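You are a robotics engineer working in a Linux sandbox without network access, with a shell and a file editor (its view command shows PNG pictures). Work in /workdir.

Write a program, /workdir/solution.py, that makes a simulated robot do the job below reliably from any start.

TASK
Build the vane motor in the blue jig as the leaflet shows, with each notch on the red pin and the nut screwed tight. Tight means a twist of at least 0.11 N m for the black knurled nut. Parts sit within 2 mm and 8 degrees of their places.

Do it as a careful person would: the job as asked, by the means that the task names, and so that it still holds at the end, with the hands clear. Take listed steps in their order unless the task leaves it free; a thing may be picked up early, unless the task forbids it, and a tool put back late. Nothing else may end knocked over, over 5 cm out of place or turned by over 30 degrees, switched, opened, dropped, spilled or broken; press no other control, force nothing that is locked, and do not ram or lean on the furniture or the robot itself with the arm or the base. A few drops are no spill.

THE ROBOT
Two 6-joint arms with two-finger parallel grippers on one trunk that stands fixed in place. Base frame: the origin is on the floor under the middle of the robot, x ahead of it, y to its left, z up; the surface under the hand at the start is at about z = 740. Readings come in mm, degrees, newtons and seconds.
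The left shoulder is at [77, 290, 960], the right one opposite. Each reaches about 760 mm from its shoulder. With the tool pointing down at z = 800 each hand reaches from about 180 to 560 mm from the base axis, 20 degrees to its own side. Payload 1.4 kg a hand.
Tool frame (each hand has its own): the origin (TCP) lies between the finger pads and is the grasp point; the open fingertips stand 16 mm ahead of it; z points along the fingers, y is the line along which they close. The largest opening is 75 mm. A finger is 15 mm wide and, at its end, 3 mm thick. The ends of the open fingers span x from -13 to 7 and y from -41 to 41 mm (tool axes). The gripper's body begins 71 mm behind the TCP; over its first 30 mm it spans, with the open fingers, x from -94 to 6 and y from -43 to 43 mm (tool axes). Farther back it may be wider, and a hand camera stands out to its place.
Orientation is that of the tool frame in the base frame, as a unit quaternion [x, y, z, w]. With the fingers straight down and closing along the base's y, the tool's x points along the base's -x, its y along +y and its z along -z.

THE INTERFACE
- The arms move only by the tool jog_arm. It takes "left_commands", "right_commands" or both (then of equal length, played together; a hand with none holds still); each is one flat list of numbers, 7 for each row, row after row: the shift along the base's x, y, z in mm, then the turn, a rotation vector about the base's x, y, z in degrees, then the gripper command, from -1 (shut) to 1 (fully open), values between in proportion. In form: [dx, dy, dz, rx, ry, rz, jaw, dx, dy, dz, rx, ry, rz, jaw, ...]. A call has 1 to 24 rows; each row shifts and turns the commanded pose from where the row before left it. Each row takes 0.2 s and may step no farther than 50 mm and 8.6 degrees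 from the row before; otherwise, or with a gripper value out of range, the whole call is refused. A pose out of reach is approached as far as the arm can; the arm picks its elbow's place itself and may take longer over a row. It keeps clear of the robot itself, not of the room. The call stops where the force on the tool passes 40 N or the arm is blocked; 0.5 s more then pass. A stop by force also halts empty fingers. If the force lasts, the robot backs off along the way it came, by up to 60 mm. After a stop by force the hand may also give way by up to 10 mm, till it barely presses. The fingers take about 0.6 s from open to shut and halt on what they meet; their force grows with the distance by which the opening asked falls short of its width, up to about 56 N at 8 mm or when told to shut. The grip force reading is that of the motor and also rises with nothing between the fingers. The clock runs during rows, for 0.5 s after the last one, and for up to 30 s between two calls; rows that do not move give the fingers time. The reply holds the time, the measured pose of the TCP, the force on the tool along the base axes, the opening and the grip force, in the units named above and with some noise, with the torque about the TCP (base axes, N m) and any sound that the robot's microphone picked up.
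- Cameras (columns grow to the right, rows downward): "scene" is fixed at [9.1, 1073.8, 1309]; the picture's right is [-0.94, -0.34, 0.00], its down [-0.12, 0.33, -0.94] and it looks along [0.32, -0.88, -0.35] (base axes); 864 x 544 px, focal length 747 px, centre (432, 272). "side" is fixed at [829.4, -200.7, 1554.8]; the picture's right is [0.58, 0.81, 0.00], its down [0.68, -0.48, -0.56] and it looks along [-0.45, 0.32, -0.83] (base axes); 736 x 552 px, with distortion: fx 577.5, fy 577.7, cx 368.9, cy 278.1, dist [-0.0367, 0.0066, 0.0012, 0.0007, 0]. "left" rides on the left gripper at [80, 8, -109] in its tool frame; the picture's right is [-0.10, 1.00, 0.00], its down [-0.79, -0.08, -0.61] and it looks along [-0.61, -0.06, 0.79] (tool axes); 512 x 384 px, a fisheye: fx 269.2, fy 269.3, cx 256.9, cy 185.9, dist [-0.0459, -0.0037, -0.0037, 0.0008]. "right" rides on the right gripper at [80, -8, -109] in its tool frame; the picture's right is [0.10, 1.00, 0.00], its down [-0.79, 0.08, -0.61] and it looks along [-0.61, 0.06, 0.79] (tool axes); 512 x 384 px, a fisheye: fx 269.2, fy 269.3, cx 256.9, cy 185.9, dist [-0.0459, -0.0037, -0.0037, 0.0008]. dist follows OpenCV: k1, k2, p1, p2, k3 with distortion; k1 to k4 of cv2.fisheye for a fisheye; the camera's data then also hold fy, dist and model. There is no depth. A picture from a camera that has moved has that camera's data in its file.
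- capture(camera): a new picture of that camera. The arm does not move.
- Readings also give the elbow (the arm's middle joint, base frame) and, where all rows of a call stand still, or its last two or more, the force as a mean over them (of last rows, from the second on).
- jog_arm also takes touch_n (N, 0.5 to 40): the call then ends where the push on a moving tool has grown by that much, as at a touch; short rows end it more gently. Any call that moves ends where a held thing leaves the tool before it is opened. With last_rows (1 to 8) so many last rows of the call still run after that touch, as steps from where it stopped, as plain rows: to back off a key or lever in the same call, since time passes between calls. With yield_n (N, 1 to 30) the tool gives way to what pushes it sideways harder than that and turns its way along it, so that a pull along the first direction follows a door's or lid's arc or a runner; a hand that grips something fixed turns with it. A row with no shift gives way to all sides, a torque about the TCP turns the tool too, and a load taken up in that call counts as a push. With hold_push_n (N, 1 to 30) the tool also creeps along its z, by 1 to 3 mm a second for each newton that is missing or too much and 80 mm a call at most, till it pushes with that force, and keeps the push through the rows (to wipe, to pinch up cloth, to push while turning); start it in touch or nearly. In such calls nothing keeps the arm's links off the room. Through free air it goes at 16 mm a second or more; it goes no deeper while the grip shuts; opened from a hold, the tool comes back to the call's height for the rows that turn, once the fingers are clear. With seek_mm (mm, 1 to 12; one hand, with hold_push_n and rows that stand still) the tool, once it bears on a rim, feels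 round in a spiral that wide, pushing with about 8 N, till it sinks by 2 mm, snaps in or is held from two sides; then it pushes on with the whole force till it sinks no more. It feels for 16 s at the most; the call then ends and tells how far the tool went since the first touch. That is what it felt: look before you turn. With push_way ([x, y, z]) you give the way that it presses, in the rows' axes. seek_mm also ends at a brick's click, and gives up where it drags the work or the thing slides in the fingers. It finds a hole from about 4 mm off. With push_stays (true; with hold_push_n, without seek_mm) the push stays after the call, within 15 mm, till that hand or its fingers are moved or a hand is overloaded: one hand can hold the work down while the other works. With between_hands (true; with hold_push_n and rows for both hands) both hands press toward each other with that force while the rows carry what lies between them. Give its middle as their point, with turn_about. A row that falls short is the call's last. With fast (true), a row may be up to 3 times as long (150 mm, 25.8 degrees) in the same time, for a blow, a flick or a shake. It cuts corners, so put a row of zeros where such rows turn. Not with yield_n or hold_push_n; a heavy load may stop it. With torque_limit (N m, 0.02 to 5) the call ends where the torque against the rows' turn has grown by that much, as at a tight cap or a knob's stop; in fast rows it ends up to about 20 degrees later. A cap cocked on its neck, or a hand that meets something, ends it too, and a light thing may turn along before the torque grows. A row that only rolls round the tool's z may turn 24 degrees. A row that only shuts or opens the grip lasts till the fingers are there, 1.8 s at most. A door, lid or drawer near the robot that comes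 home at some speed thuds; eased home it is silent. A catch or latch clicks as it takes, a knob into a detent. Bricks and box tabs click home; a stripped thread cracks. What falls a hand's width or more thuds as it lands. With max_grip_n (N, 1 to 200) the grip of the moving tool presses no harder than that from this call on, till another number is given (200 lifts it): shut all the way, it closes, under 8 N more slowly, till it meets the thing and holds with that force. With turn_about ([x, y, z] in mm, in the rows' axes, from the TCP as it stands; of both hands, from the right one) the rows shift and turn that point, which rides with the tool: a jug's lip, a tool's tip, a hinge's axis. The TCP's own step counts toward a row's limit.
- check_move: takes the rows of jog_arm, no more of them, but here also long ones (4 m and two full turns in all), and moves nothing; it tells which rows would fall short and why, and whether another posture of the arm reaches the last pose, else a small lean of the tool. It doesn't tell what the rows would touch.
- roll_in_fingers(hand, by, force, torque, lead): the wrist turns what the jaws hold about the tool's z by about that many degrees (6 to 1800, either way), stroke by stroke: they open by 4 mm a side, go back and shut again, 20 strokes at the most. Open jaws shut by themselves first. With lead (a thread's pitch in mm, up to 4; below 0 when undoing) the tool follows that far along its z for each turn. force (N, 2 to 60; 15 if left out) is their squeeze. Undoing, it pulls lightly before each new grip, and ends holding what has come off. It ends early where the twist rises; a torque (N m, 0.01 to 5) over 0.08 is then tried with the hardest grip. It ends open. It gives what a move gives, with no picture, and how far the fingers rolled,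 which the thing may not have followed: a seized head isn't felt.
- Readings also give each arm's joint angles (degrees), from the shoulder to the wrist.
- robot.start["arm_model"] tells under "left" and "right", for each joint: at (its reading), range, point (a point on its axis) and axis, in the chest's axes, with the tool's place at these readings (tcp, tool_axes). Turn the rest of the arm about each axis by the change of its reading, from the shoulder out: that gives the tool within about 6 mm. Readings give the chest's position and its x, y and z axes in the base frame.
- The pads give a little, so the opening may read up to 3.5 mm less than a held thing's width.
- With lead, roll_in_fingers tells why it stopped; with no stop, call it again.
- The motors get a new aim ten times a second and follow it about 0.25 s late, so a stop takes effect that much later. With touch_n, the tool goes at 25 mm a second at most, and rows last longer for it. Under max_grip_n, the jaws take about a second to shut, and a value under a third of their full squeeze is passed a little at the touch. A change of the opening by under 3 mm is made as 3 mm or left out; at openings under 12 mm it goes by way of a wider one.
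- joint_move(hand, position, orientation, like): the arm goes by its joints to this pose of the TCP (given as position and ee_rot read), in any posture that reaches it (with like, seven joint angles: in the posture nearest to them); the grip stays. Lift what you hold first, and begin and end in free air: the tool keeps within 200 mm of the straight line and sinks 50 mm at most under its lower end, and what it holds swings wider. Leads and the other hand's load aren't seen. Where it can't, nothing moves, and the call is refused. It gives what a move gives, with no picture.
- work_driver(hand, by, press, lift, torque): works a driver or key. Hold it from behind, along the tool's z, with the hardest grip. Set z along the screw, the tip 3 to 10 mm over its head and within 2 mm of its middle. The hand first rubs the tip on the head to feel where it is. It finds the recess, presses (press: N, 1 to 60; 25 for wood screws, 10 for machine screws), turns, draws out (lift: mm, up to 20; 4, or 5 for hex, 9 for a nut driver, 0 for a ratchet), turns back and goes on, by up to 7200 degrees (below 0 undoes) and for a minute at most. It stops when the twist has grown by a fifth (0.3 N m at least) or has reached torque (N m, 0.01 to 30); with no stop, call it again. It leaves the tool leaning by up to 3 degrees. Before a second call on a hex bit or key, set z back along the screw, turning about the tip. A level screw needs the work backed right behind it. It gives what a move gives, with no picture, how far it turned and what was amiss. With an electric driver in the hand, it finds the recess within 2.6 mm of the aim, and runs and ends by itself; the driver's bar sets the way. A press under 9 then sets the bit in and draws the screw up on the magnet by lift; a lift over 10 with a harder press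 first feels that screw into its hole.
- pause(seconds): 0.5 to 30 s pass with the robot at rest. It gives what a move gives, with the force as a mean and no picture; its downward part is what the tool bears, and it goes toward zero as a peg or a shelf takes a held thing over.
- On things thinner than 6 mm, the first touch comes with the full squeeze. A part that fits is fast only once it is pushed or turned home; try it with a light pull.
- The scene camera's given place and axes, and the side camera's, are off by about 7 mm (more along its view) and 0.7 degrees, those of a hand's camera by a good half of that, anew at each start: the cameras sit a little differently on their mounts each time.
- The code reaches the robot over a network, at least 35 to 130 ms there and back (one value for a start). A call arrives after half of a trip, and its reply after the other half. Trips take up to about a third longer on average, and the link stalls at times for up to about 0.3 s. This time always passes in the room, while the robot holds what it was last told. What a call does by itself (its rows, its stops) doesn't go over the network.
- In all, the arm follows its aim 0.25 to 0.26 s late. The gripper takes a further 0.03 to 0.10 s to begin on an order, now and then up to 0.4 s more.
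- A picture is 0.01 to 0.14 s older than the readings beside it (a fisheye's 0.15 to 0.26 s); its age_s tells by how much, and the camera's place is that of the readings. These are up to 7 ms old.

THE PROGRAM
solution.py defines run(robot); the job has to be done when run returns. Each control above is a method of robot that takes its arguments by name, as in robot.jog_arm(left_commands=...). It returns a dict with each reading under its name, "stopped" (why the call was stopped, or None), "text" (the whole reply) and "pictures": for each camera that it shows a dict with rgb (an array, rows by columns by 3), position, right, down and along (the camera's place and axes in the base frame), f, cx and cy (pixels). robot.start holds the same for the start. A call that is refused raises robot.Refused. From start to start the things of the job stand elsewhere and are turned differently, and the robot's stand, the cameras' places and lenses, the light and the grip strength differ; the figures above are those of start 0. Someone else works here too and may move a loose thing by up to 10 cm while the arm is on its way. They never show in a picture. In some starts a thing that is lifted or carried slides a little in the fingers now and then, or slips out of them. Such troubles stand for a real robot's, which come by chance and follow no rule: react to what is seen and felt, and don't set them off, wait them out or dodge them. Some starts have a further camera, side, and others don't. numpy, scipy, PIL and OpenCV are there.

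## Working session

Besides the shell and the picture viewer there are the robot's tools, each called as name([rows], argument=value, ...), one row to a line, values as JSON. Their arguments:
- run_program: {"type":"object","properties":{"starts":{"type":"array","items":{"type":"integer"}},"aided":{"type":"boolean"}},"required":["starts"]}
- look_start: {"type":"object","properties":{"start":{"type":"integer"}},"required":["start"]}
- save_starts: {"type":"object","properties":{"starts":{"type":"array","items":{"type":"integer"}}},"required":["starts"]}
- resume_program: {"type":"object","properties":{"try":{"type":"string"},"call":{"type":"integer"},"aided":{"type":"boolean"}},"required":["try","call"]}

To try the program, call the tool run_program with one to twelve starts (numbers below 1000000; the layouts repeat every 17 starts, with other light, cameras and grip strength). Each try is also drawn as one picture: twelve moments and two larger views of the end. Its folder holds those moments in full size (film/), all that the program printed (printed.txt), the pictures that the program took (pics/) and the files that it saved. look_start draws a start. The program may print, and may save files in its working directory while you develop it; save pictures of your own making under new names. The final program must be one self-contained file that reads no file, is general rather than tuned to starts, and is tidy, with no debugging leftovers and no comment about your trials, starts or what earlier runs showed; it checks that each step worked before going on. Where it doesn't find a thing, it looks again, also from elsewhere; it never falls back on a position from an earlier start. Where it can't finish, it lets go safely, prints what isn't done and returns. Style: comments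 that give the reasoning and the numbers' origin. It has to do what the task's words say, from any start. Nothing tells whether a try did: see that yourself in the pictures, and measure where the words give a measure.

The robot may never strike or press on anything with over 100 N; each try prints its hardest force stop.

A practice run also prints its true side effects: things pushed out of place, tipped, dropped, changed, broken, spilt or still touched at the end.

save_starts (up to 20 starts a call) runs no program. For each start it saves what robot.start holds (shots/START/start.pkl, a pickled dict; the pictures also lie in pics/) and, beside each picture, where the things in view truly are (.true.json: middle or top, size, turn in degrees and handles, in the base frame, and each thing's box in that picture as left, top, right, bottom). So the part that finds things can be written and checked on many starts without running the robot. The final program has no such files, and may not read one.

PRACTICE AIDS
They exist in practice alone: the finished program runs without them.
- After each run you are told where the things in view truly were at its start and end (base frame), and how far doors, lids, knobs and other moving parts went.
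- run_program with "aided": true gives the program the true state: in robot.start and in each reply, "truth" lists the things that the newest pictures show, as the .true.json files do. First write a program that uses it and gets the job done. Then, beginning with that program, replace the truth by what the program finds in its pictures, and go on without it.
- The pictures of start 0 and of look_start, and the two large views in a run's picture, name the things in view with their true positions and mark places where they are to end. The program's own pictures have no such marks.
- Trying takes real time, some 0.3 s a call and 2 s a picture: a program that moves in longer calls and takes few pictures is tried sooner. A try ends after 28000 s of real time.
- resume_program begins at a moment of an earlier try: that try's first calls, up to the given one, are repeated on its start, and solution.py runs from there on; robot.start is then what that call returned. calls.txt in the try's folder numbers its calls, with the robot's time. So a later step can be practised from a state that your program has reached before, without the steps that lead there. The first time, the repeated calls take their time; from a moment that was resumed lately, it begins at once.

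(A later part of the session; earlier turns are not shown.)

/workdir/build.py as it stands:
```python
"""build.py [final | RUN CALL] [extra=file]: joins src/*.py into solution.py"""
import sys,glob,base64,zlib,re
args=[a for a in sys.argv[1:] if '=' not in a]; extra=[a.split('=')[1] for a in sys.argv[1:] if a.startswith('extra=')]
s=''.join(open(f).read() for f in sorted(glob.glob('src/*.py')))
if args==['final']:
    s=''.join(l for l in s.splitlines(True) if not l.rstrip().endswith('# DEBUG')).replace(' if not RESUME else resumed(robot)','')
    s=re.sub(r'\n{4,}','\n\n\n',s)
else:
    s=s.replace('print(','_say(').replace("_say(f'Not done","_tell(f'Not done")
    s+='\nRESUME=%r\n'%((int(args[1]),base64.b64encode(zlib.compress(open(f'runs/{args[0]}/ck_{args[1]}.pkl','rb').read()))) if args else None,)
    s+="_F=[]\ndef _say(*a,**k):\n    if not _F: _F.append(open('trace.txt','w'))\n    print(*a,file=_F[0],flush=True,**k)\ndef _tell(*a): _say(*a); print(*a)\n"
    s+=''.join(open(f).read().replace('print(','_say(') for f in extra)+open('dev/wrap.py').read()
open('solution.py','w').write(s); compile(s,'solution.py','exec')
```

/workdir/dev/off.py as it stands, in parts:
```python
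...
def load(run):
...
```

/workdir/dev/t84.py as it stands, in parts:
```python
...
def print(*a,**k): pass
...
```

run_program(starts=[345,346,347,348,349,350,351,352,353,354,355,356])

```text
start 345: the program ran to its end; ended at 870 s after 443 calls; force stops 0; side effects: none; picture: runs/063_start345/film.png
truly, at the start (base frame, mm): ball bearing middle [287.0, -116.0, 744.0], turned -13.0 degrees; bronze end plate middle [238.0, 113.0, 745.0], turned -105.0 degrees; ball bearing middle [279.0, -53.0, 744.0], turned 36.0 degrees; bronze end plate middle [324.0, 98.0, 745.0], turned 91.0 degrees; dark motor cylinder middle [466.0, 198.0, 752.0], turned 36.0 degrees; slotted rotor middle [460.0, -118.0, 778.0], turned -125.0 degrees; fibre vane middle [454.0, -11.0, 755.0], turned -76.0 degrees; fibre vane middle [421.0, -20.0, 755.0], turned -76.0 degrees; fibre vane middle [389.0, -28.0, 755.0], turned -76.0 degrees; fibre vane middle [356.0, -36.0, 755.0], turned -76.0 degrees; black knurled nut middle [421.0, -213.0, 748.0], turned -34.0 degrees; nylon parts holder middle [433.0, -17.0, 756.0], turned 104.0 degrees; fine P400 sanding disc middle [490.0, 373.0, 761.0], turned 115.0 degrees; leaflet middle [651.0, -18.0, 873.0], turned -89.0 degrees
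truly, at the end (base frame, mm): ball bearing middle [400.0, 100.0, 807.0], turned 79.0 degrees; bronze end plate middle [400.0, 100.0, 769.0], turned -90.0 degrees; ball bearing middle [400.0, 100.0, 765.0], turned 126.0 degrees; bronze end plate middle [400.0, 100.0, 803.0], turned -89.0 degrees; dark motor cylinder middle [400.0, 100.0, 786.0], turned -89.0 degrees; slotted rotor middle [400.0, 100.0, 786.0], turned -94.0 degrees; fibre vane middle [385.0, 101.0, 785.0], turned -3.0 degrees; fibre vane middle [415.0, 99.0, 785.0], turned -3.0 degrees; fibre vane middle [399.0, 85.0, 785.0], turned -93.0 degrees; fibre vane middle [401.0, 115.0, 785.0], turned 87.0 degrees; black knurled nut middle [400.0, 100.0, 819.0], turned 53.0 degrees; yellow-taped bundle middle [85.0, -480.0, 758.0], turned -179.0 degrees; fine P400 sanding disc middle [490.0, 373.0, 761.0], turned 115.0 degrees; blue tray middle [320.0, 572.0, 771.0], turned -90.0 degrees; wooden bar holder middle [503.0, 572.0, 768.0], turned -90.0 degrees; blue-taped bundle middle [-55.0, -480.0, 758.0], turned 179.0 degrees
Trying again, because the left arm fell short: stopped in row 7 (left hand): the held thing left the tool; the commanded pose is now the measured one.

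start 346: the program ran to its end; ended at 281 s after 138 calls; force stops 0; side effects: vm bearing0 on the floor; picture: runs/063_start346/film.png
truly, at the start (base frame, mm): ball bearing middle [396.0, -180.0, 744.0], turned -59.0 degrees; bronze end plate middle [478.0, 164.0, 745.0], turned -105.0 degrees; ball bearing middle [591.0, 11.0, 744.0], turned -156.0 degrees; bronze end plate middle [591.0, 98.0, 745.0], turned 57.0 degrees; dark motor cylinder middle [308.0, 115.0, 752.0], turned 87.0 degrees; slotted rotor middle [486.0, -214.0, 778.0], turned -144.0 degrees; fibre vane middle [458.0, -73.0, 755.0], turned -96.0 degrees; fibre vane middle [424.0, -69.0, 755.0], turned -96.0 degrees; fibre vane middle [390.0, -65.0, 755.0], turned -96.0 degrees; fibre vane middle [357.0, -62.0, 755.0], turned -96.0 degrees; black knurled nut middle [422.0, 96.0, 748.0], turned 16.0 degrees; nylon parts holder middle [436.0, -71.0, 756.0], turned 84.0 degrees; fine P400 sanding disc middle [590.0, 323.0, 761.0], turned 115.0 degrees
truly, at the end (base frame, mm): ball bearing middle [-783.0, 861.0, 4.0], turned 143.0 degrees; bronze end plate middle [478.0, 164.0, 745.0], turned -105.0 degrees; ball bearing middle [591.0, 11.0, 744.0], turned -156.0 degrees; bronze end plate middle [591.0, 98.0, 745.0], turned 57.0 degrees; dark motor cylinder middle [308.0, 115.0, 752.0], turned 87.0 degrees; slotted rotor middle [486.0, -214.0, 778.0], turned -144.0 degrees; fibre vane middle [458.0, -73.0, 755.0], turned -96.0 degrees; fibre vane middle [424.0, -69.0, 755.0], turned -96.0 degrees; fibre vane middle [390.0, -65.0, 755.0], turned -96.0 degrees; fibre vane middle [357.0, -62.0, 755.0], turned -96.0 degrees; black knurled nut middle [422.0, 96.0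, 748.0], turned 16.0 degrees; yellow-taped bundle middle [185.0, -530.0, 758.0], turned -179.0 degrees; red-taped bundle middle [115.0, -530.0, 758.0], turned -180.0 degrees; blue tray middle [420.0, 522.0, 771.0], turned -90.0 degrees; blue-taped bundle middle [45.0, -530.0, 758.0], turned 179.0 degrees; nylon parts holder middle [436.0, -71.0, 756.0], turned 84.0 degrees
Trying again, because the bearing does not lie home.
Trying again, because the bearing is not where it was.
Not done: fit the bearing, fit the lower plate, fit the rotor, fit the cylinder, fit the vane, fit the vane, fit the vane, fit the vane, fit the upper plate, fit the bearing, fit the nut, tighten the nut. Stopped because the bearing is not in sight.

start 347: the program ran to its end; ended at 845 s after 425 calls; force stops 0; side effects: none; picture: runs/063_start347/film.png
truly, at the start (base frame, mm): ball bearing middle [544.0, 148.0, 744.0], turned -94.0 degrees; bronze end plate middle [439.0, 205.0, 745.0], turned -78.0 degrees; ball bearing middle [372.0, 25.0, 744.0], turned -138.0 degrees; bronze end plate middle [540.0, 62.0, 745.0], turned 125.0 degrees; dark motor cylinder middle [273.0, 35.0, 752.0], turned -19.0 degrees; slotted rotor middle [362.0, 47.0, 778.0], turned 122.0 degrees; fibre vane middle [477.0, -74.0, 755.0], turned -102.0 degrees; fibre vane middle [444.0, -67.0, 755.0], turned -102.0 degrees; fibre vane middle [411.0, -60.0, 755.0], turned -102.0 degrees; fibre vane middle [377.0, -53.0, 755.0], turned -102.0 degrees; black knurled nut middle [387.0, -198.0, 748.0], turned 153.0 degrees; yellow-taped bundle middle [135.0, -480.0, 758.0], turned -179.0 degrees; red-taped bundle middle [65.0, -480.0, 758.0], turned -180.0 degrees; blue-taped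 bundle middle [-5.0, -480.0, 758.0], turned 179.0 degrees; nylon parts holder middle [456.0, -70.0, 756.0], turned 78.0 degrees; fine P400 sanding disc middle [540.0, 373.0, 761.0], turned 115.0 degrees
truly, at the end (base frame, mm): ball bearing middle [450.0, 100.0, 765.0], turned -101.0 degrees; bronze end plate middle [450.0, 100.0, 769.0], turned -90.0 degrees; ball bearing middle [450.0, 100.0, 807.0], turned -50.0 degrees; bronze end plate middle [450.0, 100.0, 803.0], turned -89.0 degrees; dark motor cylinder middle [451.0, 100.0, 786.0], turned -90.0 degrees; slotted rotor middle [450.0, 100.0, 786.0], turned 176.0 degrees; fibre vane middle [449.0, 85.0, 785.0], turned -93.0 degrees; fibre vane middle [435.0, 101.0, 785.0], turned 177.0 degrees; fibre vane middle [465.0, 99.0, 785.0], turned -4.0 degrees; fibre vane middle [451.0, 114.0, 785.0], turned 87.0 degrees; black knurled nut middle [450.0, 100.0, 819.0], turned -121.0 degrees; yellow-taped bundle middle [135.0, -480.0, 758.0], turned -179.0 degrees; red-taped bundle middle [65.0, -480.0, 758.0], turned -180.0 degrees; blue tray middle [370.0, 572.0, 771.0], turned -90.0 degrees; fine P400 sanding disc middle [540.0, 373.0, 761.0], turned 115.0 degrees; nylon parts holder middle [454.0, -69.0, 756.0], turned 78.0 degrees
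Trying again, because the bearing is not where it was.

start 348: the program ran to its end; ended at 790 s after 398 calls; force stops 0; side effects: none; picture: runs/063_start348/film.png
truly, at the start (base frame, mm): ball bearing middle [529.0, -197.0, 744.0], turned 69.0 degrees; bronze end plate middle [341.0, 217.0, 745.0], turned -70.0 degrees; ball bearing middle [411.0, 204.0, 744.0], turned -179.0 degrees; bronze end plate middle [493.0, 234.0, 745.0], turned 22.0 degrees; dark motor cylinder middle [537.0, 84.0, 752.0], turned 71.0 degrees; slotted rotor middle [319.0, 99.0, 778.0], turned 39.0 degrees; fibre vane middle [502.0, -41.0, 755.0], turned -106.0 degrees; fibre vane middle [469.0, -32.0, 755.0], turned -106.0 degrees; fibre vane middle [436.0, -23.0, 755.0], turned -106.0 degrees; fibre vane middle [403.0, -13.0, 755.0], turned -106.0 degrees; black knurled nut middle [307.0, -111.0, 748.0], turned 176.0 degrees; nylon parts holder middle [480.0, -35.0, 756.0], turned 74.0 degrees; fine P400 sanding disc middle [540.0, 373.0, 761.0], turned 115.0 degrees; yellow-taped bundle middle [135.0, -480.0, 758.0], turned -179.0 degrees; leaflet middle [694.0, 56.0, 873.0], turned -90.0 degrees
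truly, at the end (base frame, mm): ball bearing middle [450.0, 100.0, 807.0], turned 160.0 degrees; bronze end plate middle [450.0, 100.0, 769.0], turned -90.0 degrees; ball bearing middle [450.0, 100.0, 765.0], turned -86.0 degrees; bronze end plate middle [450.0, 100.0, 803.0], turned -90.0 degrees; dark motor cylinder middle [450.0, 100.0, 786.0], turned -90.0 degrees; slotted rotor middle [450.0, 100.0, 786.0], turned 86.0 degrees; fibre vane middle [435.0, 102.0, 785.0], turned 176.0 degrees; fibre vane middle [466.0, 99.0, 785.0], turned 176.0 degrees; fibre vane middle [449.0, 86.0, 785.0], turned 85.0 degrees; fibre vane middle [451.0, 115.0, 785.0], turned 87.0 degrees; black knurled nut middle [450.0, 100.0, 819.0], turned -97.0 degrees; yellow-taped bundle middle [135.0, -480.0, 758.0], turned -179.0 degrees; red-taped bundle middle [65.0, -480.0, 758.0], turned -180.0 degrees; blue tray middle [370.0, 572.0, 771.0], turned -90.0 degrees; fine P400 sanding disc middle [540.0, 373.0, 761.0], turned 115.0 degrees; blue-taped bundle middle [-5.0, -480.0, 758.0], turned 179.0 degrees

start 349: the program ran to its end; ended at 869 s after 413 calls; force stops 0; side effects: none; picture: runs/063_start349/film.png
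truly, at the start (base frame, mm): ball bearing middle [298.0, -234.0, 744.0], turned 157.0 degrees; bronze end plate middle [258.0, 215.0, 745.0], turned -97.0 degrees; ball bearing middle [207.0, -13.0, 744.0], turned 155.0 degrees; bronze end plate middle [436.0, 67.0, 745.0], turned 48.0 degrees; dark motor cylinder middle [233.0, 128.0, 752.0], turned 156.0 degrees; slotted rotor middle [228.0, -102.0, 778.0], turned -169.0 degrees; fibre vane middle [392.0, -29.0, 755.0], turned -91.0 degrees; fibre vane middle [358.0, -29.0, 755.0], turned -91.0 degrees; fibre vane middle [324.0, -28.0, 755.0], turned -91.0 degrees; fibre vane middle [290.0, -27.0, 755.0], turned -91.0 degrees; black knurled nut middle [233.0, 52.0, 748.0], turned 56.0 degrees; nylon parts holder middle [370.0, -29.0, 756.0], turned 89.0 degrees; leaflet middle [599.0, 42.0, 873.0], turned -89.0 degrees; fine P400 sanding disc middle [440.0, 373.0, 761.0], turned 115.0 degrees
truly, at the end (base frame, mm): ball bearing middle [350.0, 100.0, 765.0], turned -111.0 degrees; bronze end plate middle [350.0, 100.0, 769.0], turned -90.0 degrees; ball bearing middle [350.0, 100.0, 807.0], turned -105.0 degrees; bronze end plate middle [350.0, 100.0, 803.0], turned -90.0 degrees; dark motor cylinder middle [350.0, 100.0, 786.0], turned -90.0 degrees; slotted rotor middle [350.0, 100.0, 786.0], turned -94.0 degrees; fibre vane middle [365.0, 99.0, 785.0], turned -4.0 degrees; fibre vane middle [335.0, 101.0, 785.0], turned 176.0 degrees; fibre vane middle [349.0, 85.0, 785.0], turned -94.0 degrees; fibre vane middle [351.0, 114.0, 785.0], turned 86.0 degrees; black knurled nut middle [350.0, 100.0, 819.0], turned 143.0 degrees; fine P400 sanding disc middle [440.0, 373.0, 761.0], turned 115.0 degrees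; blue tray middle [270.0, 572.0, 771.0], turned -90.0 degrees; yellow-taped bundle middle [35.0, -480.0, 758.0], turned -179.0 degrees; wooden bar holder middle [453.0, 572.0, 768.0], turned -90.0 degrees; medium P240 sanding disc middle [585.0, 369.0, 761.0], turned 95.0 degrees
Trying again, because the nut is not where it was.

start 350: the program ran to its end; ended at 1292 s after 742 calls; force stops 0; side effects: none; picture: runs/063_start350/film.png
truly, at the start (base frame, mm): ball bearing middle [366.0, -233.0, 744.0], turned 49.0 degrees; bronze end plate middle [357.0, 114.0, 745.0], turned -83.0 degrees; ball bearing middle [585.0, -80.0, 744.0], turned -138.0 degrees; bronze end plate middle [562.0, 148.0, 745.0], turned 40.0 degrees; dark motor cylinder middle [421.0, -5.0, 752.0], turned -96.0 degrees; slotted rotor middle [561.0, -187.0, 778.0], turned -176.0 degrees; fibre vane middle [442.0, -122.0, 755.0], turned -81.0 degrees; fibre vane middle [408.0, -127.0, 755.0], turned -81.0 degrees; fibre vane middle [375.0, -133.0, 755.0], turned -81.0 degrees; fibre vane middle [341.0, -138.0, 755.0], turned -81.0 degrees; black knurled nut middle [312.0, -35.0, 748.0], turned -88.0 degrees; nylon parts holder middle [420.0, -125.0, 756.0], turned 99.0 degrees; blue tray middle [420.0, 472.0, 771.0], turned -90.0 degrees; wooden bar holder middle [603.0, 472.0, 768.0], turned -90.0 degrees; fine P400 sanding disc middle [590.0, 273.0, 761.0], turned 115.0 degrees; leaflet middle [732.0, -59.0, 873.0], turned -90.0 degrees
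truly, at the end (base frame, mm): ball bearing middle [500.0, 0.0, 765.0], turned 9.0 degrees; bronze end plate middle [500.0, 0.0, 769.0], turned -90.0 degrees; ball bearing middle [500.0, 0.0, 807.0], turned -155.0 degrees; bronze end plate middle [500.0, 0.0, 803.0], turned -88.0 degrees; dark motor cylinder middle [500.0, 0.0, 786.0], turned -89.0 degrees; slotted rotor middle [500.0, 0.0, 786.0], turned -94.0 degrees; fibre vane middle [486.0, 1.0, 785.0], turned 177.0 degrees; fibre vane middle [499.0, -14.0, 785.0], turned 86.0 degrees; fibre vane middle [517.0, -1.0, 785.0], turned 177.0 degrees; fibre vane middle [501.0, 16.0, 785.0], turned -93.0 degrees; black knurled nut middle [500.0, 0.0, 819.0], turned 27.0 degrees; blue tray middle [420.0, 472.0, 771.0], turned -90.0 degrees; yellow-taped bundle middle [185.0, -580.0, 758.0], turned -179.0 degrees; red-taped bundle middle [115.0, -580.0, 758.0], turned -180.0 degrees; nylon parts holder middle [416.0, -126.0, 756.0], turned 99.0 degrees; blue-taped bundle middle [45.0, -580.0, 758.0], turned 179.0 degrees
Trying again, because the vane does not go in.

start 351: the program ran to its end; ended at 908 s after 506 calls; force stops 0; side effects: none; picture: runs/063_start351/film.png
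truly, at the start (base frame, mm): ball bearing middle [539.0, 68.0, 744.0], turned -131.0 degrees; bronze end plate middle [403.0, 97.0, 745.0], turned -92.0 degrees; ball bearing middle [510.0, -241.0, 744.0], turned 85.0 degrees; bronze end plate middle [496.0, 135.0, 745.0], turned 96.0 degrees; dark motor cylinder middle [311.0, -25.0, 752.0], turned -40.0 degrees; slotted rotor middle [351.0, -216.0, 778.0], turned 86.0 degrees; fibre vane middle [411.0, -135.0, 755.0], turned -92.0 degrees; fibre vane middle [377.0, -134.0, 755.0], turned -92.0 degrees; fibre vane middle [343.0, -133.0, 755.0], turned -92.0 degrees; fibre vane middle [309.0, -131.0, 755.0], turned -92.0 degrees; black knurled nut middle [297.0, 62.0, 748.0], turned -173.0 degrees; blue tray middle [370.0, 472.0, 771.0], turned -90.0 degrees; nylon parts holder middle [389.0, -134.0, 756.0], turned 88.0 degrees; wooden bar holder middle [553.0, 472.0, 768.0], turned -90.0 degrees; fine P400 sanding disc middle [540.0, 273.0, 761.0], turned 115.0 degrees
truly, at the end (base frame, mm): ball bearing middle [450.0, 0.0, 807.0], turned 120.0 degrees; bronze end plate middle [450.0, 0.0, 769.0], turned -90.0 degrees; ball bearing middle [450.0, 0.0, 765.0], turned 175.0 degrees; bronze end plate middle [450.0, 0.0, 803.0], turned -90.0 degrees; dark motor cylinder middle [450.0, 0.0, 786.0], turned -92.0 degrees; slotted rotor middle [450.0, 0.0, 786.0], turned 176.0 degrees; fibre vane middle [464.0, -1.0, 785.0], turned 176.0 degrees; fibre vane middle [436.0, 1.0, 785.0], turned -4.0 degrees; fibre vane middle [451.0, 15.0, 785.0], turned -94.0 degrees; fibre vane middle [449.0, -15.0, 785.0], turned -93.0 degrees; black knurled nut middle [450.0, 0.0, 819.0], turned -87.0 degrees; blue tray middle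 [370.0, 472.0, 771.0], turned -90.0 degrees; nylon parts holder middle [385.0, -134.0, 756.0], turned 87.0 degrees; yellow-taped bundle middle [135.0, -580.0, 758.0], turned -179.0 degrees; fine P400 sanding disc middle [540.0, 273.0, 761.0], turned 115.0 degrees; red-taped bundle middle [65.0, -580.0, 758.0], turned -180.0 degrees

start 352: the program ran to its end; ended at 1232 s after 655 calls; force stops 0; side effects: none; picture: runs/063_start352/film.png
truly, at the start (base frame, mm): ball bearing middle [390.0, 91.0, 744.0], turned 92.0 degrees; bronze end plate middle [449.0, 272.0, 745.0], turned -91.0 degrees; ball bearing middle [396.0, -88.0, 744.0], turned -131.0 degrees; bronze end plate middle [444.0, 163.0, 745.0], turned 116.0 degrees; dark motor cylinder middle [628.0, 179.0, 752.0], turned 109.0 degrees; slotted rotor middle [485.0, -170.0, 778.0], turned -29.0 degrees; fibre vane middle [493.0, 14.0, 755.0], turned -85.0 degrees; fibre vane middle [459.0, 11.0, 755.0], turned -85.0 degrees; fibre vane middle [425.0, 8.0, 755.0], turned -85.0 degrees; fibre vane middle [391.0, 5.0, 755.0], turned -85.0 degrees; black knurled nut middle [639.0, 30.0, 748.0], turned 23.0 degrees; nylon parts holder middle [471.0, 12.0, 756.0], turned 95.0 degrees; yellow-taped bundle middle [235.0, -430.0, 758.0], turned -179.0 degrees; red-taped bundle middle [165.0, -430.0, 758.0], turned -180.0 degrees; blue-taped bundle middle [95.0, -430.0, 758.0], turned 179.0 degrees
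truly, at the end (base frame, mm): ball bearing middle [550.0, 150.0, 807.0], turned 142.0 degrees; bronze end plate middle [550.0, 150.0, 769.0], turned -90.0 degrees; ball bearing middle [550.0, 150.0, 765.0], turned 116.0 degrees; bronze end plate middle [550.0, 150.0, 803.0], turned -90.0 degrees; dark motor cylinder middle [550.0, 150.0, 786.0], turned -90.0 degrees; slotted rotor middle [550.0, 150.0, 786.0], turned 176.0 degrees; fibre vane middle [535.0, 152.0, 785.0], turned -4.0 degrees; fibre vane middle [565.0, 149.0, 785.0], turned -4.0 degrees; fibre vane middle [549.0, 136.0, 785.0], turned -94.0 degrees; fibre vane middle [551.0, 165.0, 785.0], turned 86.0 degrees; black knurled nut middle [550.0, 150.0, 819.0], turned -47.0 degrees; yellow-taped bundle middle [235.0, -430.0, 758.0], turned -179.0 degrees; red-taped bundle middle [165.0, -430.0, 758.0], turned -180.0 degrees; blue-taped bundle middle [95.0, -430.0, 758.0], turned 179.0 degrees; brown tube carton left top flap middle [-50.0, -447.0, 748.0], turned to 0.0 degrees (shut 90.0, open 0.0); blue tray middle [470.0, 622.0, 771.0], turned -90.0 degrees
truly, parts that move: brown tube carton left wall turns from 90 (shut) to 0 (open) degrees: 2 at the start, 2 to 2 on the way, 2 at the end; brown tube carton left top flap turns from 90 (shut) to 0 (open) degrees: 0 at the start, 0 to 0 on the way, 0 at the end
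Trying again, because the fingers shut without the nut.

start 353: the program ran to its end; ended at 807 s after 392 calls; force stops 0; side effects: none; picture: runs/063_start353/film.png
truly, at the start (base frame, mm): ball bearing middle [284.0, 2.0, 744.0], turned 87.0 degrees; bronze end plate middle [397.0, 245.0, 745.0], turned -79.0 degrees; ball bearing middle [527.0, 96.0, 744.0], turned -107.0 degrees; bronze end plate middle [540.0, 275.0, 745.0], turned -90.0 degrees; dark motor cylinder middle [331.0, 142.0, 752.0], turned 61.0 degrees; slotted rotor middle [501.0, 274.0, 778.0], turned 125.0 degrees; fibre vane middle [456.0, 32.0, 755.0], turned -89.0 degrees; fibre vane middle [422.0, 31.0, 755.0], turned -89.0 degrees; fibre vane middle [388.0, 31.0, 755.0], turned -89.0 degrees; fibre vane middle [354.0, 30.0, 755.0], turned -89.0 degrees; black knurled nut middle [538.0, 151.0, 748.0], turned -71.0 degrees; yellow-taped bundle middle [135.0, -430.0, 758.0], turned -179.0 degrees; red-taped bundle middle [65.0, -430.0, 758.0], turned -180.0 degrees; fine P400 sanding disc middle [540.0, 423.0, 761.0], turned 115.0 degrees; nylon parts holder middle [434.0, 31.0, 756.0], turned 91.0 degrees; blue tray middle [370.0, 622.0, 771.0], turned -90.0 degrees
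truly, at the end (base frame, mm): ball bearing middle [450.0, 150.0, 765.0], turned 178.0 degrees; bronze end plate middle [450.0, 150.0, 769.0], turned -90.0 degrees; ball bearing middle [450.0, 150.0, 807.0], turned 38.0 degrees; bronze end plate middle [450.0, 150.0, 803.0], turned -88.0 degrees; dark motor cylinder middle [451.0, 150.0, 786.0], turned -90.0 degrees; slotted rotor middle [450.0, 150.0, 786.0], turned 176.0 degrees; fibre vane middle [434.0, 152.0, 785.0], turned -4.0 degrees; fibre vane middle [465.0, 149.0, 785.0], turned -4.0 degrees; fibre vane middle [449.0, 136.0, 785.0], turned -94.0 degrees; fibre vane middle [451.0, 165.0, 785.0], turned 86.0 degrees; black knurled nut middle [450.0, 150.0, 819.0], turned 61.0 degrees; yellow-taped bundle middle [135.0, -430.0, 758.0], turned -179.0 degrees; red-taped bundle middle [65.0, -430.0, 758.0], turned -180.0 degrees; fine P400 sanding disc middle [540.0, 423.0, 761.0], turned 115.0 degrees; blue tray middle [370.0, 622.0, 771.0], turned -90.0 degrees; nylon parts holder middle [434.0, 31.0, 756.0], turned 91.0 degrees

start 354: the program ran to its end; ended at 900 s after 461 calls; force stops 0; side effects: none; picture: runs/063_start354/film.png
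truly, at the start (base frame, mm): ball bearing middle [597.0, 179.0, 744.0], turned -121.0 degrees; bronze end plate middle [352.0, 271.0, 745.0], turned -86.0 degrees; ball bearing middle [339.0, 17.0, 744.0], turned -105.0 degrees; bronze end plate middle [557.0, 274.0, 745.0], turned -85.0 degrees; dark motor cylinder middle [391.0, 164.0, 752.0], turned -112.0 degrees; slotted rotor middle [525.0, 201.0, 778.0], turned 169.0 degrees; fibre vane middle [525.0, -4.0, 755.0], turned -74.0 degrees; fibre vane middle [492.0, -13.0, 755.0], turned -74.0 degrees; fibre vane middle [459.0, -22.0, 755.0], turned -74.0 degrees; fibre vane middle [427.0, -32.0, 755.0], turned -74.0 degrees; black knurled nut middle [568.0, -126.0, 748.0], turned 11.0 degrees; yellow-taped bundle middle [185.0, -430.0, 758.0], turned -179.0 degrees; red-taped bundle middle [115.0, -430.0, 758.0], turned -180.0 degrees; blue tray middle [420.0, 622.0, 771.0], turned -90.0 degrees; blue-taped bundle middle [45.0, -430.0, 758.0], turned 179.0 degrees; fine P400 sanding disc middle [590.0, 423.0, 761.0], turned 115.0 degrees
truly, at the end (base frame, mm): ball bearing middle [500.0, 150.0, 807.0], turned -33.0 degrees; bronze end plate middle [500.0, 149.0, 769.0], turned -90.0 degrees; ball bearing middle [500.0, 150.0, 765.0], turned -16.0 degrees; bronze end plate middle [500.0, 150.0, 803.0], turned -89.0 degrees; dark motor cylinder middle [500.0, 150.0, 786.0], turned -90.0 degrees; slotted rotor middle [500.0, 150.0, 786.0], turned 176.0 degrees; fibre vane middle [485.0, 151.0, 785.0], turned -4.0 degrees; fibre vane middle [501.0, 164.0, 785.0], turned 86.0 degrees; fibre vane middle [515.0, 149.0, 785.0], turned -3.0 degrees; fibre vane middle [499.0, 135.0, 785.0], turned -94.0 degrees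; black knurled nut middle [500.0, 150.0, 819.0], turned 100.0 degrees; yellow-taped bundle middle [185.0, -430.0, 758.0], turned -179.0 degrees; red-taped bundle middle [115.0, -430.0, 758.0], turned -180.0 degrees; blue-taped bundle middle [45.0, -430.0, 758.0], turned 179.0 degrees; blue tray middle [420.0, 622.0, 771.0], turned -90.0 degrees; fine P400 sanding disc middle [590.0, 423.0, 761.0], turned 115.0 degrees

start 355: the program ran to its end; ended at 874 s after 457 calls; force stops 0; side effects: none; picture: runs/063_start355/film.png
truly, at the start (base frame, mm): ball bearing middle [301.0, -20.0, 744.0], turned -74.0 degrees; bronze end plate middle [338.0, 223.0, 745.0], turned -100.0 degrees; ball bearing middle [352.0, -192.0, 744.0], turned -75.0 degrees; bronze end plate middle [512.0, 182.0, 745.0], turned 41.0 degrees; dark motor cylinder middle [325.0, 137.0, 752.0], turned -95.0 degrees; slotted rotor middle [436.0, -112.0, 778.0], turned 30.0 degrees; fibre vane middle [481.0, -21.0, 755.0], turned -78.0 degrees; fibre vane middle [448.0, -28.0, 755.0], turned -78.0 degrees; fibre vane middle [414.0, -35.0, 755.0], turned -78.0 degrees; fibre vane middle [381.0, -42.0, 755.0], turned -78.0 degrees; black knurled nut middle [554.0, -119.0, 748.0], turned -174.0 degrees; nylon parts holder middle [459.0, -25.0, 756.0], turned 102.0 degrees; fine P400 sanding disc middle [540.0, 373.0, 761.0], turned 115.0 degrees; yellow-taped bundle middle [135.0, -480.0, 758.0], turned -179.0 degrees; leaflet middle [701.0, -20.0, 873.0], turned -90.0 degrees; red-taped bundle middle [65.0, -480.0, 758.0], turned -180.0 degrees
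truly, at the end (base frame, mm): ball bearing middle [450.0, 100.0, 765.0], turned 16.0 degrees; bronze end plate middle [450.0, 100.0, 769.0], turned -90.0 degrees; ball bearing middle [450.0, 100.0, 807.0], turned 15.0 degrees; bronze end plate middle [450.0, 100.0, 803.0], turned -90.0 degrees; dark motor cylinder middle [451.0, 100.0, 786.0], turned -90.0 degrees; slotted rotor middle [450.0, 100.0, 786.0], turned -4.0 degrees; fibre vane middle [435.0, 101.0, 785.0], turned 176.0 degrees; fibre vane middle [449.0, 85.0, 785.0], turned -94.0 degrees; fibre vane middle [464.0, 99.0, 785.0], turned -4.0 degrees; fibre vane middle [451.0, 114.0, 785.0], turned 86.0 degrees; black knurled nut middle [450.0, 100.0, 819.0], turned 153.0 degrees; yellow-taped bundle middle [135.0, -480.0, 758.0], turned -179.0 degrees; red-taped bundle middle [65.0, -480.0, 758.0], turned -180.0 degrees; blue tray middle [370.0, 572.0, 771.0], turned -90.0 degrees; fine P400 sanding disc middle [540.0, 373.0, 761.0], turned 115.0 degrees; blue-taped bundle middle [-5.0, -480.0, 758.0], turned 179.0 degrees

start 356: the program ran to its end; ended at 822 s after 405 calls; force stops 0; side effects: none; picture: runs/063_start356/film.png
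truly, at the start (base frame, mm): ball bearing middle [471.0, 80.0, 744.0], turned -60.0 degrees; bronze end plate middle [257.0, 227.0, 745.0], turned -89.0 degrees; ball bearing middle [226.0, 4.0, 744.0], turned -119.0 degrees; bronze end plate middle [341.0, 296.0, 745.0], turned 99.0 degrees; dark motor cylinder middle [476.0, 163.0, 752.0], turned -170.0 degrees; slotted rotor middle [393.0, -98.0, 778.0], turned 179.0 degrees; fibre vane middle [403.0, -14.0, 755.0], turned -81.0 degrees; fibre vane middle [369.0, -19.0, 755.0], turned -81.0 degrees; fibre vane middle [336.0, -24.0, 755.0], turned -81.0 degrees; fibre vane middle [302.0, -29.0, 755.0], turned -81.0 degrees; black knurled nut middle [276.0, 113.0, 748.0], turned 69.0 degrees; nylon parts holder middle [381.0, -18.0, 756.0], turned 99.0 degrees; fine P400 sanding disc middle [490.0, 423.0, 761.0], turned 115.0 degrees; leaflet middle [635.0, 98.0, 873.0], turned -94.0 degrees; medium P240 sanding disc middle [635.0, 419.0, 761.0], turned 95.0 degrees
truly, at the end (base frame, mm): ball bearing middle [400.0, 150.0, 765.0], turned 97.0 degrees; bronze end plate middle [400.0, 150.0, 769.0], turned -90.0 degrees; ball bearing middle [400.0, 150.0, 807.0], turned 62.0 degrees; bronze end plate middle [400.0, 150.0, 803.0], turned -89.0 degrees; dark motor cylinder middle [400.0, 150.0, 786.0], turned -90.0 degrees; slotted rotor middle [400.0, 150.0, 786.0], turned -4.0 degrees; fibre vane middle [385.0, 151.0, 785.0], turned -4.0 degrees; fibre vane middle [401.0, 165.0, 785.0], turned 85.0 degrees; fibre vane middle [415.0, 149.0, 785.0], turned -4.0 degrees; fibre vane middle [399.0, 135.0, 785.0], turned -94.0 degrees; black knurled nut middle [400.0, 150.0, 819.0], turned 157.0 degrees; yellow-taped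 bundle middle [85.0, -430.0, 758.0], turned -179.0 degrees; fine P400 sanding disc middle [490.0, 423.0, 761.0], turned 115.0 degrees; blue tray middle [320.0, 622.0, 771.0], turned -90.0 degrees; nylon parts holder middle [379.0, -18.0, 756.0], turned 98.0 degrees; wooden bar holder middle [503.0, 622.0, 768.0], turned -90.0 degrees
Trying again, because the cylinder is not where it was.
```

View /workdir/runs/063_start346/film.png

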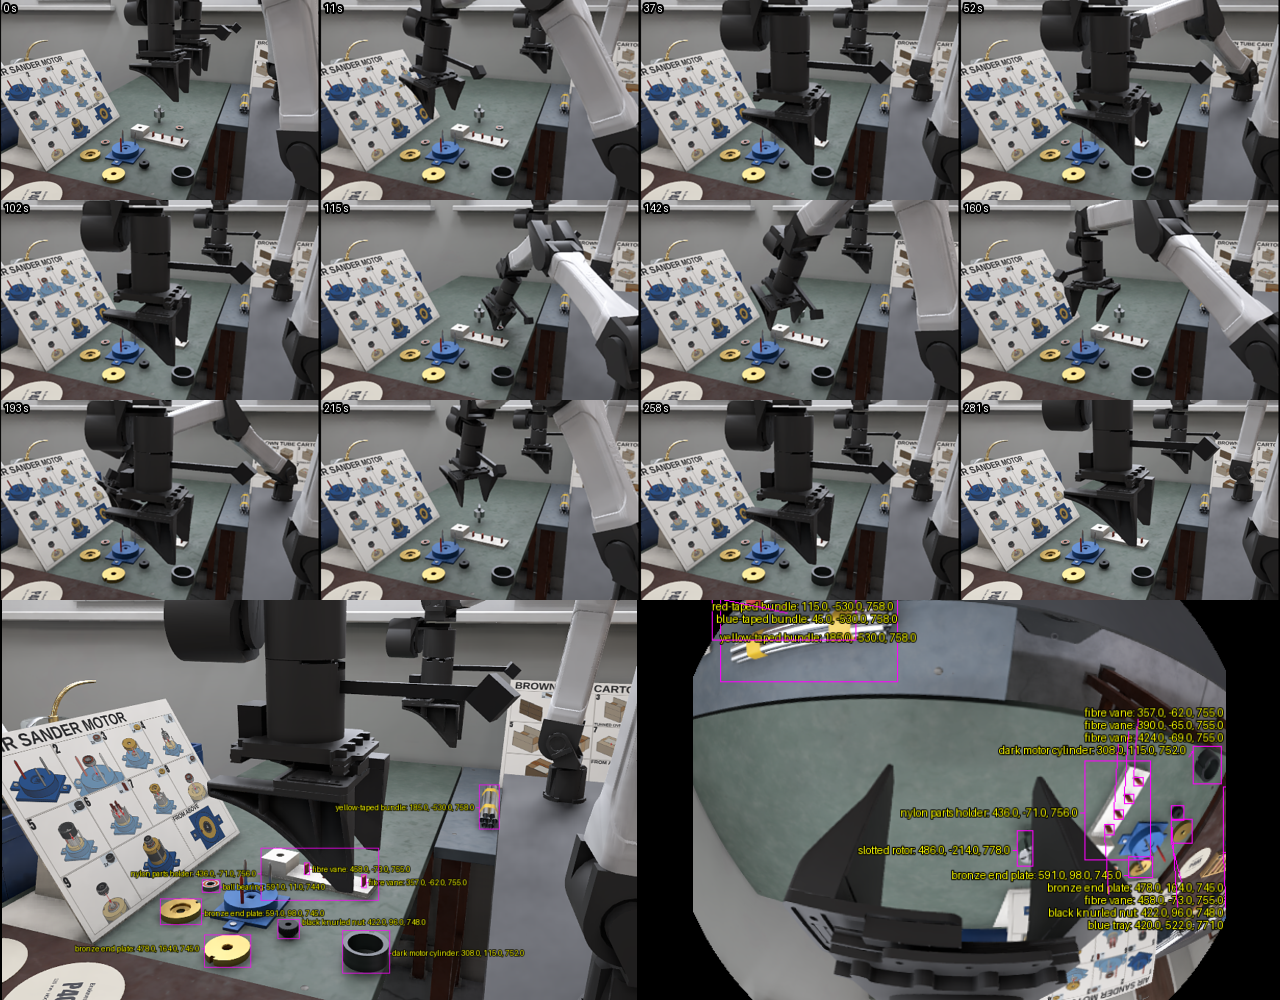

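```bash
cd /workdir; sed -n 34,82p runs/063_start346/calls.txt | tr '\n' ';'; echo; cat runs/063_start346/printed.txt | cut -c1-200; ls runs/063_start346/pics | grep png | sort -n | tr '\n' ' '
```

```text
34 59.7 s capture;35 60.8 s pause;36 60.9 s capture;37 62.0 s pause;38 62.0 s capture;39 65.7 s jog_arm;40 65.8 s capture;41 66.9 s pause;42 67.0 s capture;43 101.7 s jog_arm;44 107.1 s jog_arm;45 108.1 s jog_arm;46 108.2 s capture;47 109.2 s pause;48 109.3 s capture;49 112.7 s jog_arm;50 112.7 s capture;51 115.0 s jog_arm;52 115.0 s capture;53 117.0 s jog_arm;54 118.5 s jog_arm;55 120.2 s jog_arm;56 120.2 s capture;57 124.3 s jog_arm;58 125.0 s joint_move;59 126.6 s jog_arm;60 128.4 s jog_arm;61 130.0 s jog_arm;62 130.2 s capture;63 133.7 s jog_arm;64 133.7 s capture;65 137.3 s jog_arm;66 137.4 s capture;67 141.7 s jog_arm;68 141.7 s capture;69 146.0 s jog_arm;70 146.2 s capture;71 149.8 s jog_arm;72 149.8 s capture;73 150.9 s pause;74 151.0 s capture;75 153.3 s jog_arm;76 160.0 s jog_arm;77 162.6 s jog_arm;78 162.6 s capture;79 164.9 s jog_arm;80 167.0 s jog_arm;81 167.1 s capture;82 171.7 s jog_arm;
Trying again, because the bearing does not lie home.
Trying again, because the bearing is not where it was.
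Not done: fit the bearing, fit the lower plate, fit the rotor, fit the cylinder, fit the vane, fit the vane, fit the vane, fit the vane, fit the upper plate, fit the bearing, fit the nut, tighten the 
000_left.png 000_right.png 000_scene.png 000_side.png 004_left.png 006_left.png 009_left.png 011_left.png 014_left.png 016_left.png 019_left.png 021_left.png 025_right.png 028_right.png 030_right.png 032_right.png 035_right.png 037_right.png 039_right.png 042_right.png 044_right.png 046_right.png 049_right.png 051_right.png 057_left.png 059_left.png 061_left.png 064_left.png 068_left.png 075_left.png 078_left.png 080_left.png 083_left.png 085_left.png 088_left.png 090_left.png 095_left.png 098_left.png 101_left.png 103_left.png 105_left.png 109_right.png 111_right.png 113_right.png 116_right.png 118_right.png 120_right.png 124_left.png 126_left.png 128_left.png 131_left.png 134_right.png 137_right.png 139_right.png 141_right.png 145_left.png 147_left.png 149_left.png 151_left.png 155_right.png 157_right.png 159_right.png 161_right.png 
```

```bash
cd /workdir && python3 - <<'EOF'
import cv2,numpy as np
ims=[cv2.imread(f'runs/063_start346/pics/{n:03d}_left.png') for n in (61,64,68,75,78,80)]
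cv2.imwrite('/tmp/a.png',np.vstack([np.hstack(ims[:3]),np.hstack(ims[3:])]))
EOF
ls runs/063_start346 runs/063_start346/film; python3 - <<'EOF'
import json
for n in (61,64,68,75):
    d=json.load(open(f'/workdir/runs/063_start346/pics/{n:03d}_left.json')); print(n,{k:v for k,v in d.items() if k in('position','along','age_s')})
EOF
```

```text
runs/063_start346:
calls.txt
film
film.png
pics
printed.txt
solution.py

runs/063_start346/film:
00_0s.png
01_11s.png
02_37s.png
03_52s.png
04_102s.png
05_115s.png
06_142s.png
07_160s.png
08_193s.png
09_215s.png
10_258s.png
11_281s.png
61 {'position': [276.2, -125.3, 836.6], 'along': [0.783, -0.5379, -0.3123], 'age_s': 0.208}
64 {'position': [273.6, -123.7, 815.4], 'along': [0.7801, -0.5341, -0.3259], 'age_s': 0.233}
68 {'position': [277.2, -128.3, 819.1], 'along': [0.7827, -0.5369, -0.315], 'age_s': 0.216}
75 {'position': [497.9, 169.6, 936.5], 'along': [-0.0218, -0.9247, -0.3801], 'age_s': 0.23}
```

View /tmp/a.png

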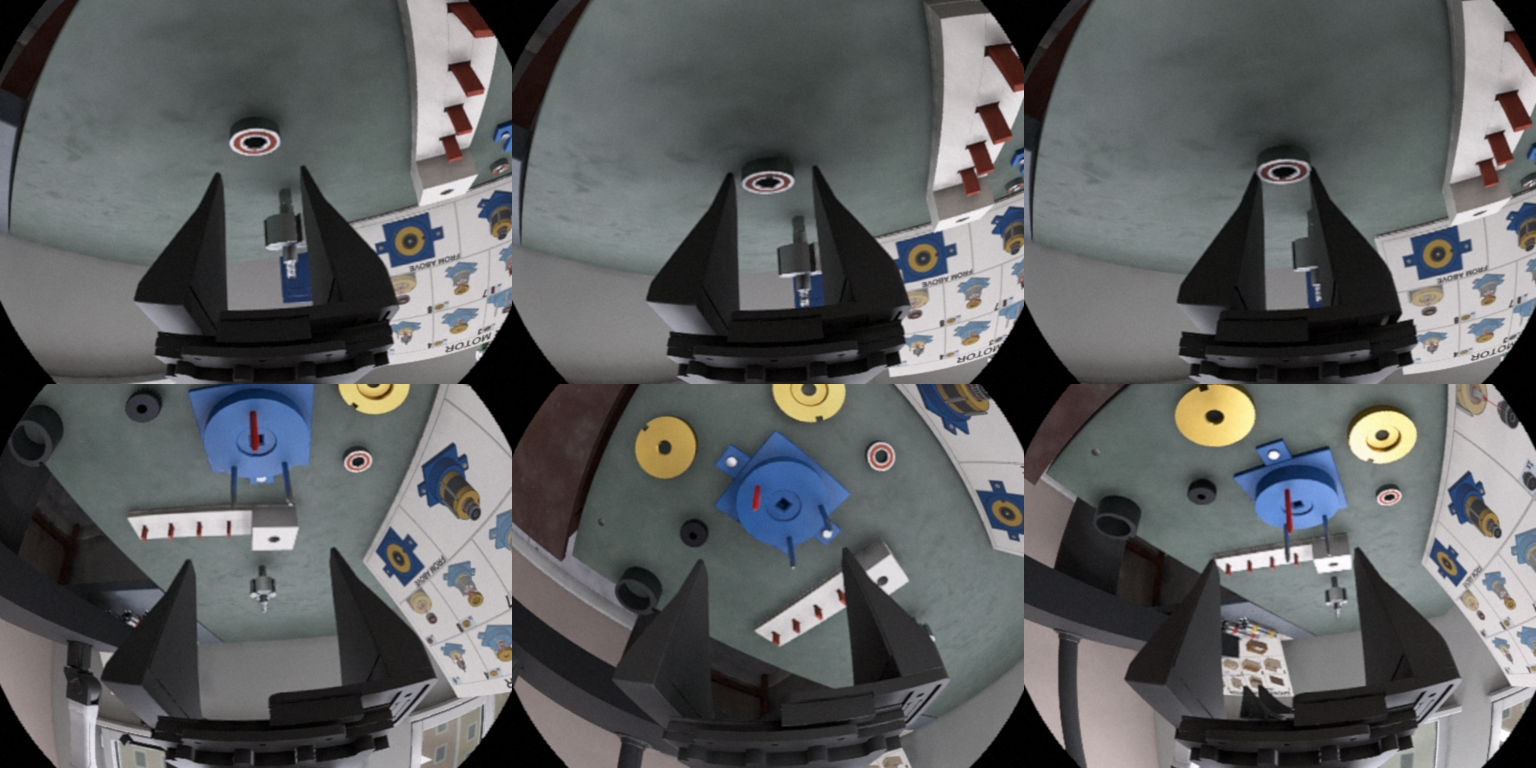

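```bash
cd /workdir; python3 build.py; sed -n 1,43p src/e_plan.py; sed -n 66,172p src/e_plan.py
```

```text
# ---------------------------------------------------------------- planning the grips

class Part:
    """How a shape is held.

    width: across the fingers. tips: how far the fingertips stay over its foot. top: where the
    gripped wall ends. period: the turn after which it is the same again (0 if it is round).
    weight: in N, from its size and its metal. yaw: of the first grip.
    """

    def __init__(self, width, tips, top, period, weight, yaw=0):
        self.width, self.tips, self.top, self.period, self.weight, self.yaw = width, tips, top, period, weight, yaw
        self.wide, self.ajar = min(75, width + max(14, tips / 1.5)), width + 8  # the openings to take it and to let go
        self.span = self.wide if yaw else 75

    def needs_feeling(self, thing):
        """Whether the thing stands on the bare bench, too small for its size in a picture to tell its distance."""
        return max(self.width, self.top) < 30 and thing.slot is None and thing.frame[2, 3] < TABLE + 10


PARTS = {
    BEARING: Part(28, 3.5, 8, 0, 0.3),
    CYLINDER: Part(58, 12, 24, 360, 2),
    VANE: Part(4, 17, 23, 180, 0),
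    FLAT: Part(10, 0, 4, 180, 0),
    ROTOR: Part(39.4, 35, 49.5, 90, 2.2),
    FALLEN: Part(39.4, 11, 39.4, 360, 2.2),
    PROPPED: Part(39.4, 14, 46, 360, 2.2),
    NUT: Part(26.8, 7, 16, 0, 0.4),
    LYING: Part(26.8, 6, 26.8, 360, 0.4),
    UPTURNED[NUT]: Part(26.8, 2.5, 10, 0, 0.4),
    **{plate: Part(58, 3, 10, 360, 2) for plate in PLATES},
    **{ON_RIM[plate]: Part(58, 22, 58, 360, 2) for plate in PLATES},
    **{UPTURNED[plate]: Part(58, 3, 10, 0, 2) for plate in PLATES},
}
# Where the hand has no room across a fallen rotor, it fetches it by the body's end faces, over the shaft.
ENDWISE = Part(23.3, 30, 39.4, 360, 2.2, 90)
LEANS = (-24, -16, -8, 0, 8, 16, 24, 30, 36)  # beyond these the camera comes down among the parts
FALLEN_LEANS = (-36, -33, -30, -20, 0, 12, 24, 36)  # a swing that rights a thing has to begin far back
FLAT_LEANS = (*LEANS, 48)  # for so low a thing only the opposite swing has room, from 48 to -38
YAW_STEP = 6


        self.hold = grips.holds[grip]  # the tool in the thing's frame


class Grips:
    """All the ways to hold one shape: a row for each arm and lean, a column for each yaw."""

    def __init__(self, arms, shape, part=None):
        self.shape, self.part, self.fallen = shape, part or PARTS[shape], isinstance(shape, Fallen)
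        self.step = 180 if shape is VANE or shape.on_side else YAW_STEP
        # A round thing touches each finger along one upright line. A leaning finger reaches
        # lowest with its front corner, so that line is brought nearer to it. A flat vane can
        # be held by either corner, which keeps the fingers away from the rotor's shaft, and
        # so can the rotor's flat faces, which keeps them away from the robot's beam.
        flat = (3, -3, 6, -5) if shape is VANE else (1, 8, -7) if part is ENDWISE else ()
        # A lying vane is nipped near the end that is to go up, or the hand would meet the bench.
        leans, slope = (FLAT_LEANS, -1 / 9) if shape is FLAT else (FALLEN_LEANS if self.fallen else LEANS, 1 / 12)
        self.kinds = [(arm, lean, across) for arm in arms for lean in leans for across in flat or (1 + slope * lean,)]
        self.holds = np.array([[self.hold(yaw, lean, across) for yaw in range(self.part.yaw, 360, self.step)]
                               for _, lean, across in self.kinds])

    def hold(self, yaw, lean, across):
        """across: where the thing's axis crosses the fingertips' edge, along the tool's x."""
        axes = tool_axes(yaw, lean)
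        x, y, z = axes @ [across, 0, 16]
        return pose([-x, -y, self.part.tips - (z if self.shape is VANE else (TIPS @ axes[2]).min())], axes)

    def costs(self, frame, rises, opening, obstacles):
        """How awkward each grip is with the thing there and at these heights over it; inf if it can't be."""
        foot = raised(frame, rises[0])
        far = np.linalg.norm(obstacles[:, :2] - foot[:2, 3], axis=1)
        above = obstacles[:, 2] - foot[2, 3] - self.part.tips + 6 * (self.shape is VANE)
        # Near the tips the fingers are slim; the hand spreads out only higher up.
        near = (above > 0.1) & (far < np.minimum(opening / 2 + 35 + 3 * above, 200))
        near = np.r_[obstacles[far < 200 if self.fallen else near], [[0, 0, 0]]]
        table = []
        for (arm, lean, across), holds in zip(self.kinds, self.holds):
            joints, room = arm.joints_for(np.array([raised(frame, rise) @ holds for rise in rises]), self.part.span)
            elbow = np.degrees(joints[..., ELBOW])  # the straighter, the more the arm creeps and jumps
            cost = (ramp(elbow, 55, 35) + 2 * ramp(elbow, 35, 20) + ramp(room, 10, 3)).max(0)
            cost += abs(lean - 1) / 20 + 1.5 * ramp(lean, -8, -24) + 0.4 * (abs(across) > 4)
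            cost += 6 * sum((np.abs(joints - aim).max(-1) < 0.25).any(0) for aim in arm.refused)
            for rise in (0, SAFE - frame[2, 3]):
                cost += 6 * arm.hidden(raised(frame, rise) @ holds, Thing(self.shape, frame))
            cost[room.min(0) < 3] = np.inf
            cost[(foot @ holds @ hand_corners(opening)[:, 4:])[:, 2].min(1) < TABLE + 6] = np.inf  # all but the tips
            for k in np.flatnonzero(np.isfinite(cost)):
                points = carry(inverse(foot @ holds[k]), near)
                clear = min(Fingers(width).clearance(points) for width in (opening, self.part.width))
                x, y, z = points.T
                in_sight = (x > 30) & (np.abs(y) < 20) & (16 - z > 1.56 * (x - 15))  # between camera and tips
                cost[k] += 3 * ramp(clear, 6, 1.5) + 4 * ramp(in_sight.sum(), 20, 80) if clear > 1.5 else np.inf
            table.append(cost)
        return np.array(table)

    def taking(self, thing, obstacles):
        """The costs of taking the thing; the fingers should not come down where they have failed before."""
        frame, local = thing.frame, carry(inverse(thing.frame), obstacles)
        covered = (self.shape.covers(local, -1) & (local[:, 2] > self.shape.high[2] + 3)).any()
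        low = frame[2, 3] < TABLE + 10
        lowest = -self.part.tips * self.part.needs_feeling(thing)  # the fingers feel for the bench beside it
        again = sum(np.abs(wrapped(heading(frame @ self.holds) - yaw, 180)) < 30 for yaw in thing.balked)
        return self.costs(frame, (lowest, 20), self.part.wide, obstacles) + 10 * covered * low + 4 * again

    def putting(self, seat, obstacles):
        costs = self.costs(seat.frame, (max(1.5, seat.loose - 2.5), seat.clear + 6), self.part.ajar, obstacles)
        if self.shape in UPTURNED.values():  # the fingers stay level, and the second swing begins with the same grip
            costs[:, 1:] = np.inf
            if costs.min() < np.inf:
                costs += self.taking(Thing(self.shape, seat.frame @ inverse(self.shape.swung)), obstacles)
        return costs

    def longest_turn(self, frame, rises, opening, obstacles):
        """The grip from which the hand can turn farthest clockwise round the thing, and how far."""
        easy = self.costs(frame, rises, opening, obstacles) < 2.5
        easy &= np.array([lean >= 0 for _, lean, _ in self.kinds])[:, None]
        runs = np.array([[np.argmin(np.roll(row[::-1], k + 1)) for k in range(len(row))] for row in easy])
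        return np.unravel_index(runs.argmax(), runs.shape), (runs.max() - 1) * self.step

    def turns(self):
        """The shifts of the columns that leave the thing as it is."""
        return range(0, 360 // self.step, max(1, self.part.period // self.step))

    def best_way(self, thing, seat, taking, putting, turns):
        """The cheapest way by two tables of costs, with the seat turned by one of the given shifts."""
        total = np.array([taking + np.roll(putting, -turn, 1) for turn in turns])
        turn, kind, yaw = np.unravel_index(total.argmin(), total.shape)
        seat = seat.at(seat.frame @ upright(0, 0, 0, turns[turn] * self.step))
        return Way(thing, self, (kind, yaw), seat, total.min(), taking[kind, yaw])

    def onward(self, stopping, putting):
        """For each turn of a thing at a stop, the cost of the cheapest way on from there."""
        putting = np.min([np.roll(putting, -turn, 1) for turn in self.turns()], axis=0)
        return [(np.roll(stopping, -turn, 1) + putting).min() for turn in range(360 // self.step)]

    def by_way_of(self, thing, stop, taking, stopping, onward):
        """The first leg of the cheapest way that sets the thing down at a stop and takes it anew.

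        The second move counts as much as a cost of 3.
        """
        ways = [self.best_way(thing, stop, taking, stopping, [turn]) for turn in range(len(onward))]
        for way, cost in zip(ways, onward):
            way.cost += cost + 3
        return min(ways, key=lambda way: way.cost)
```

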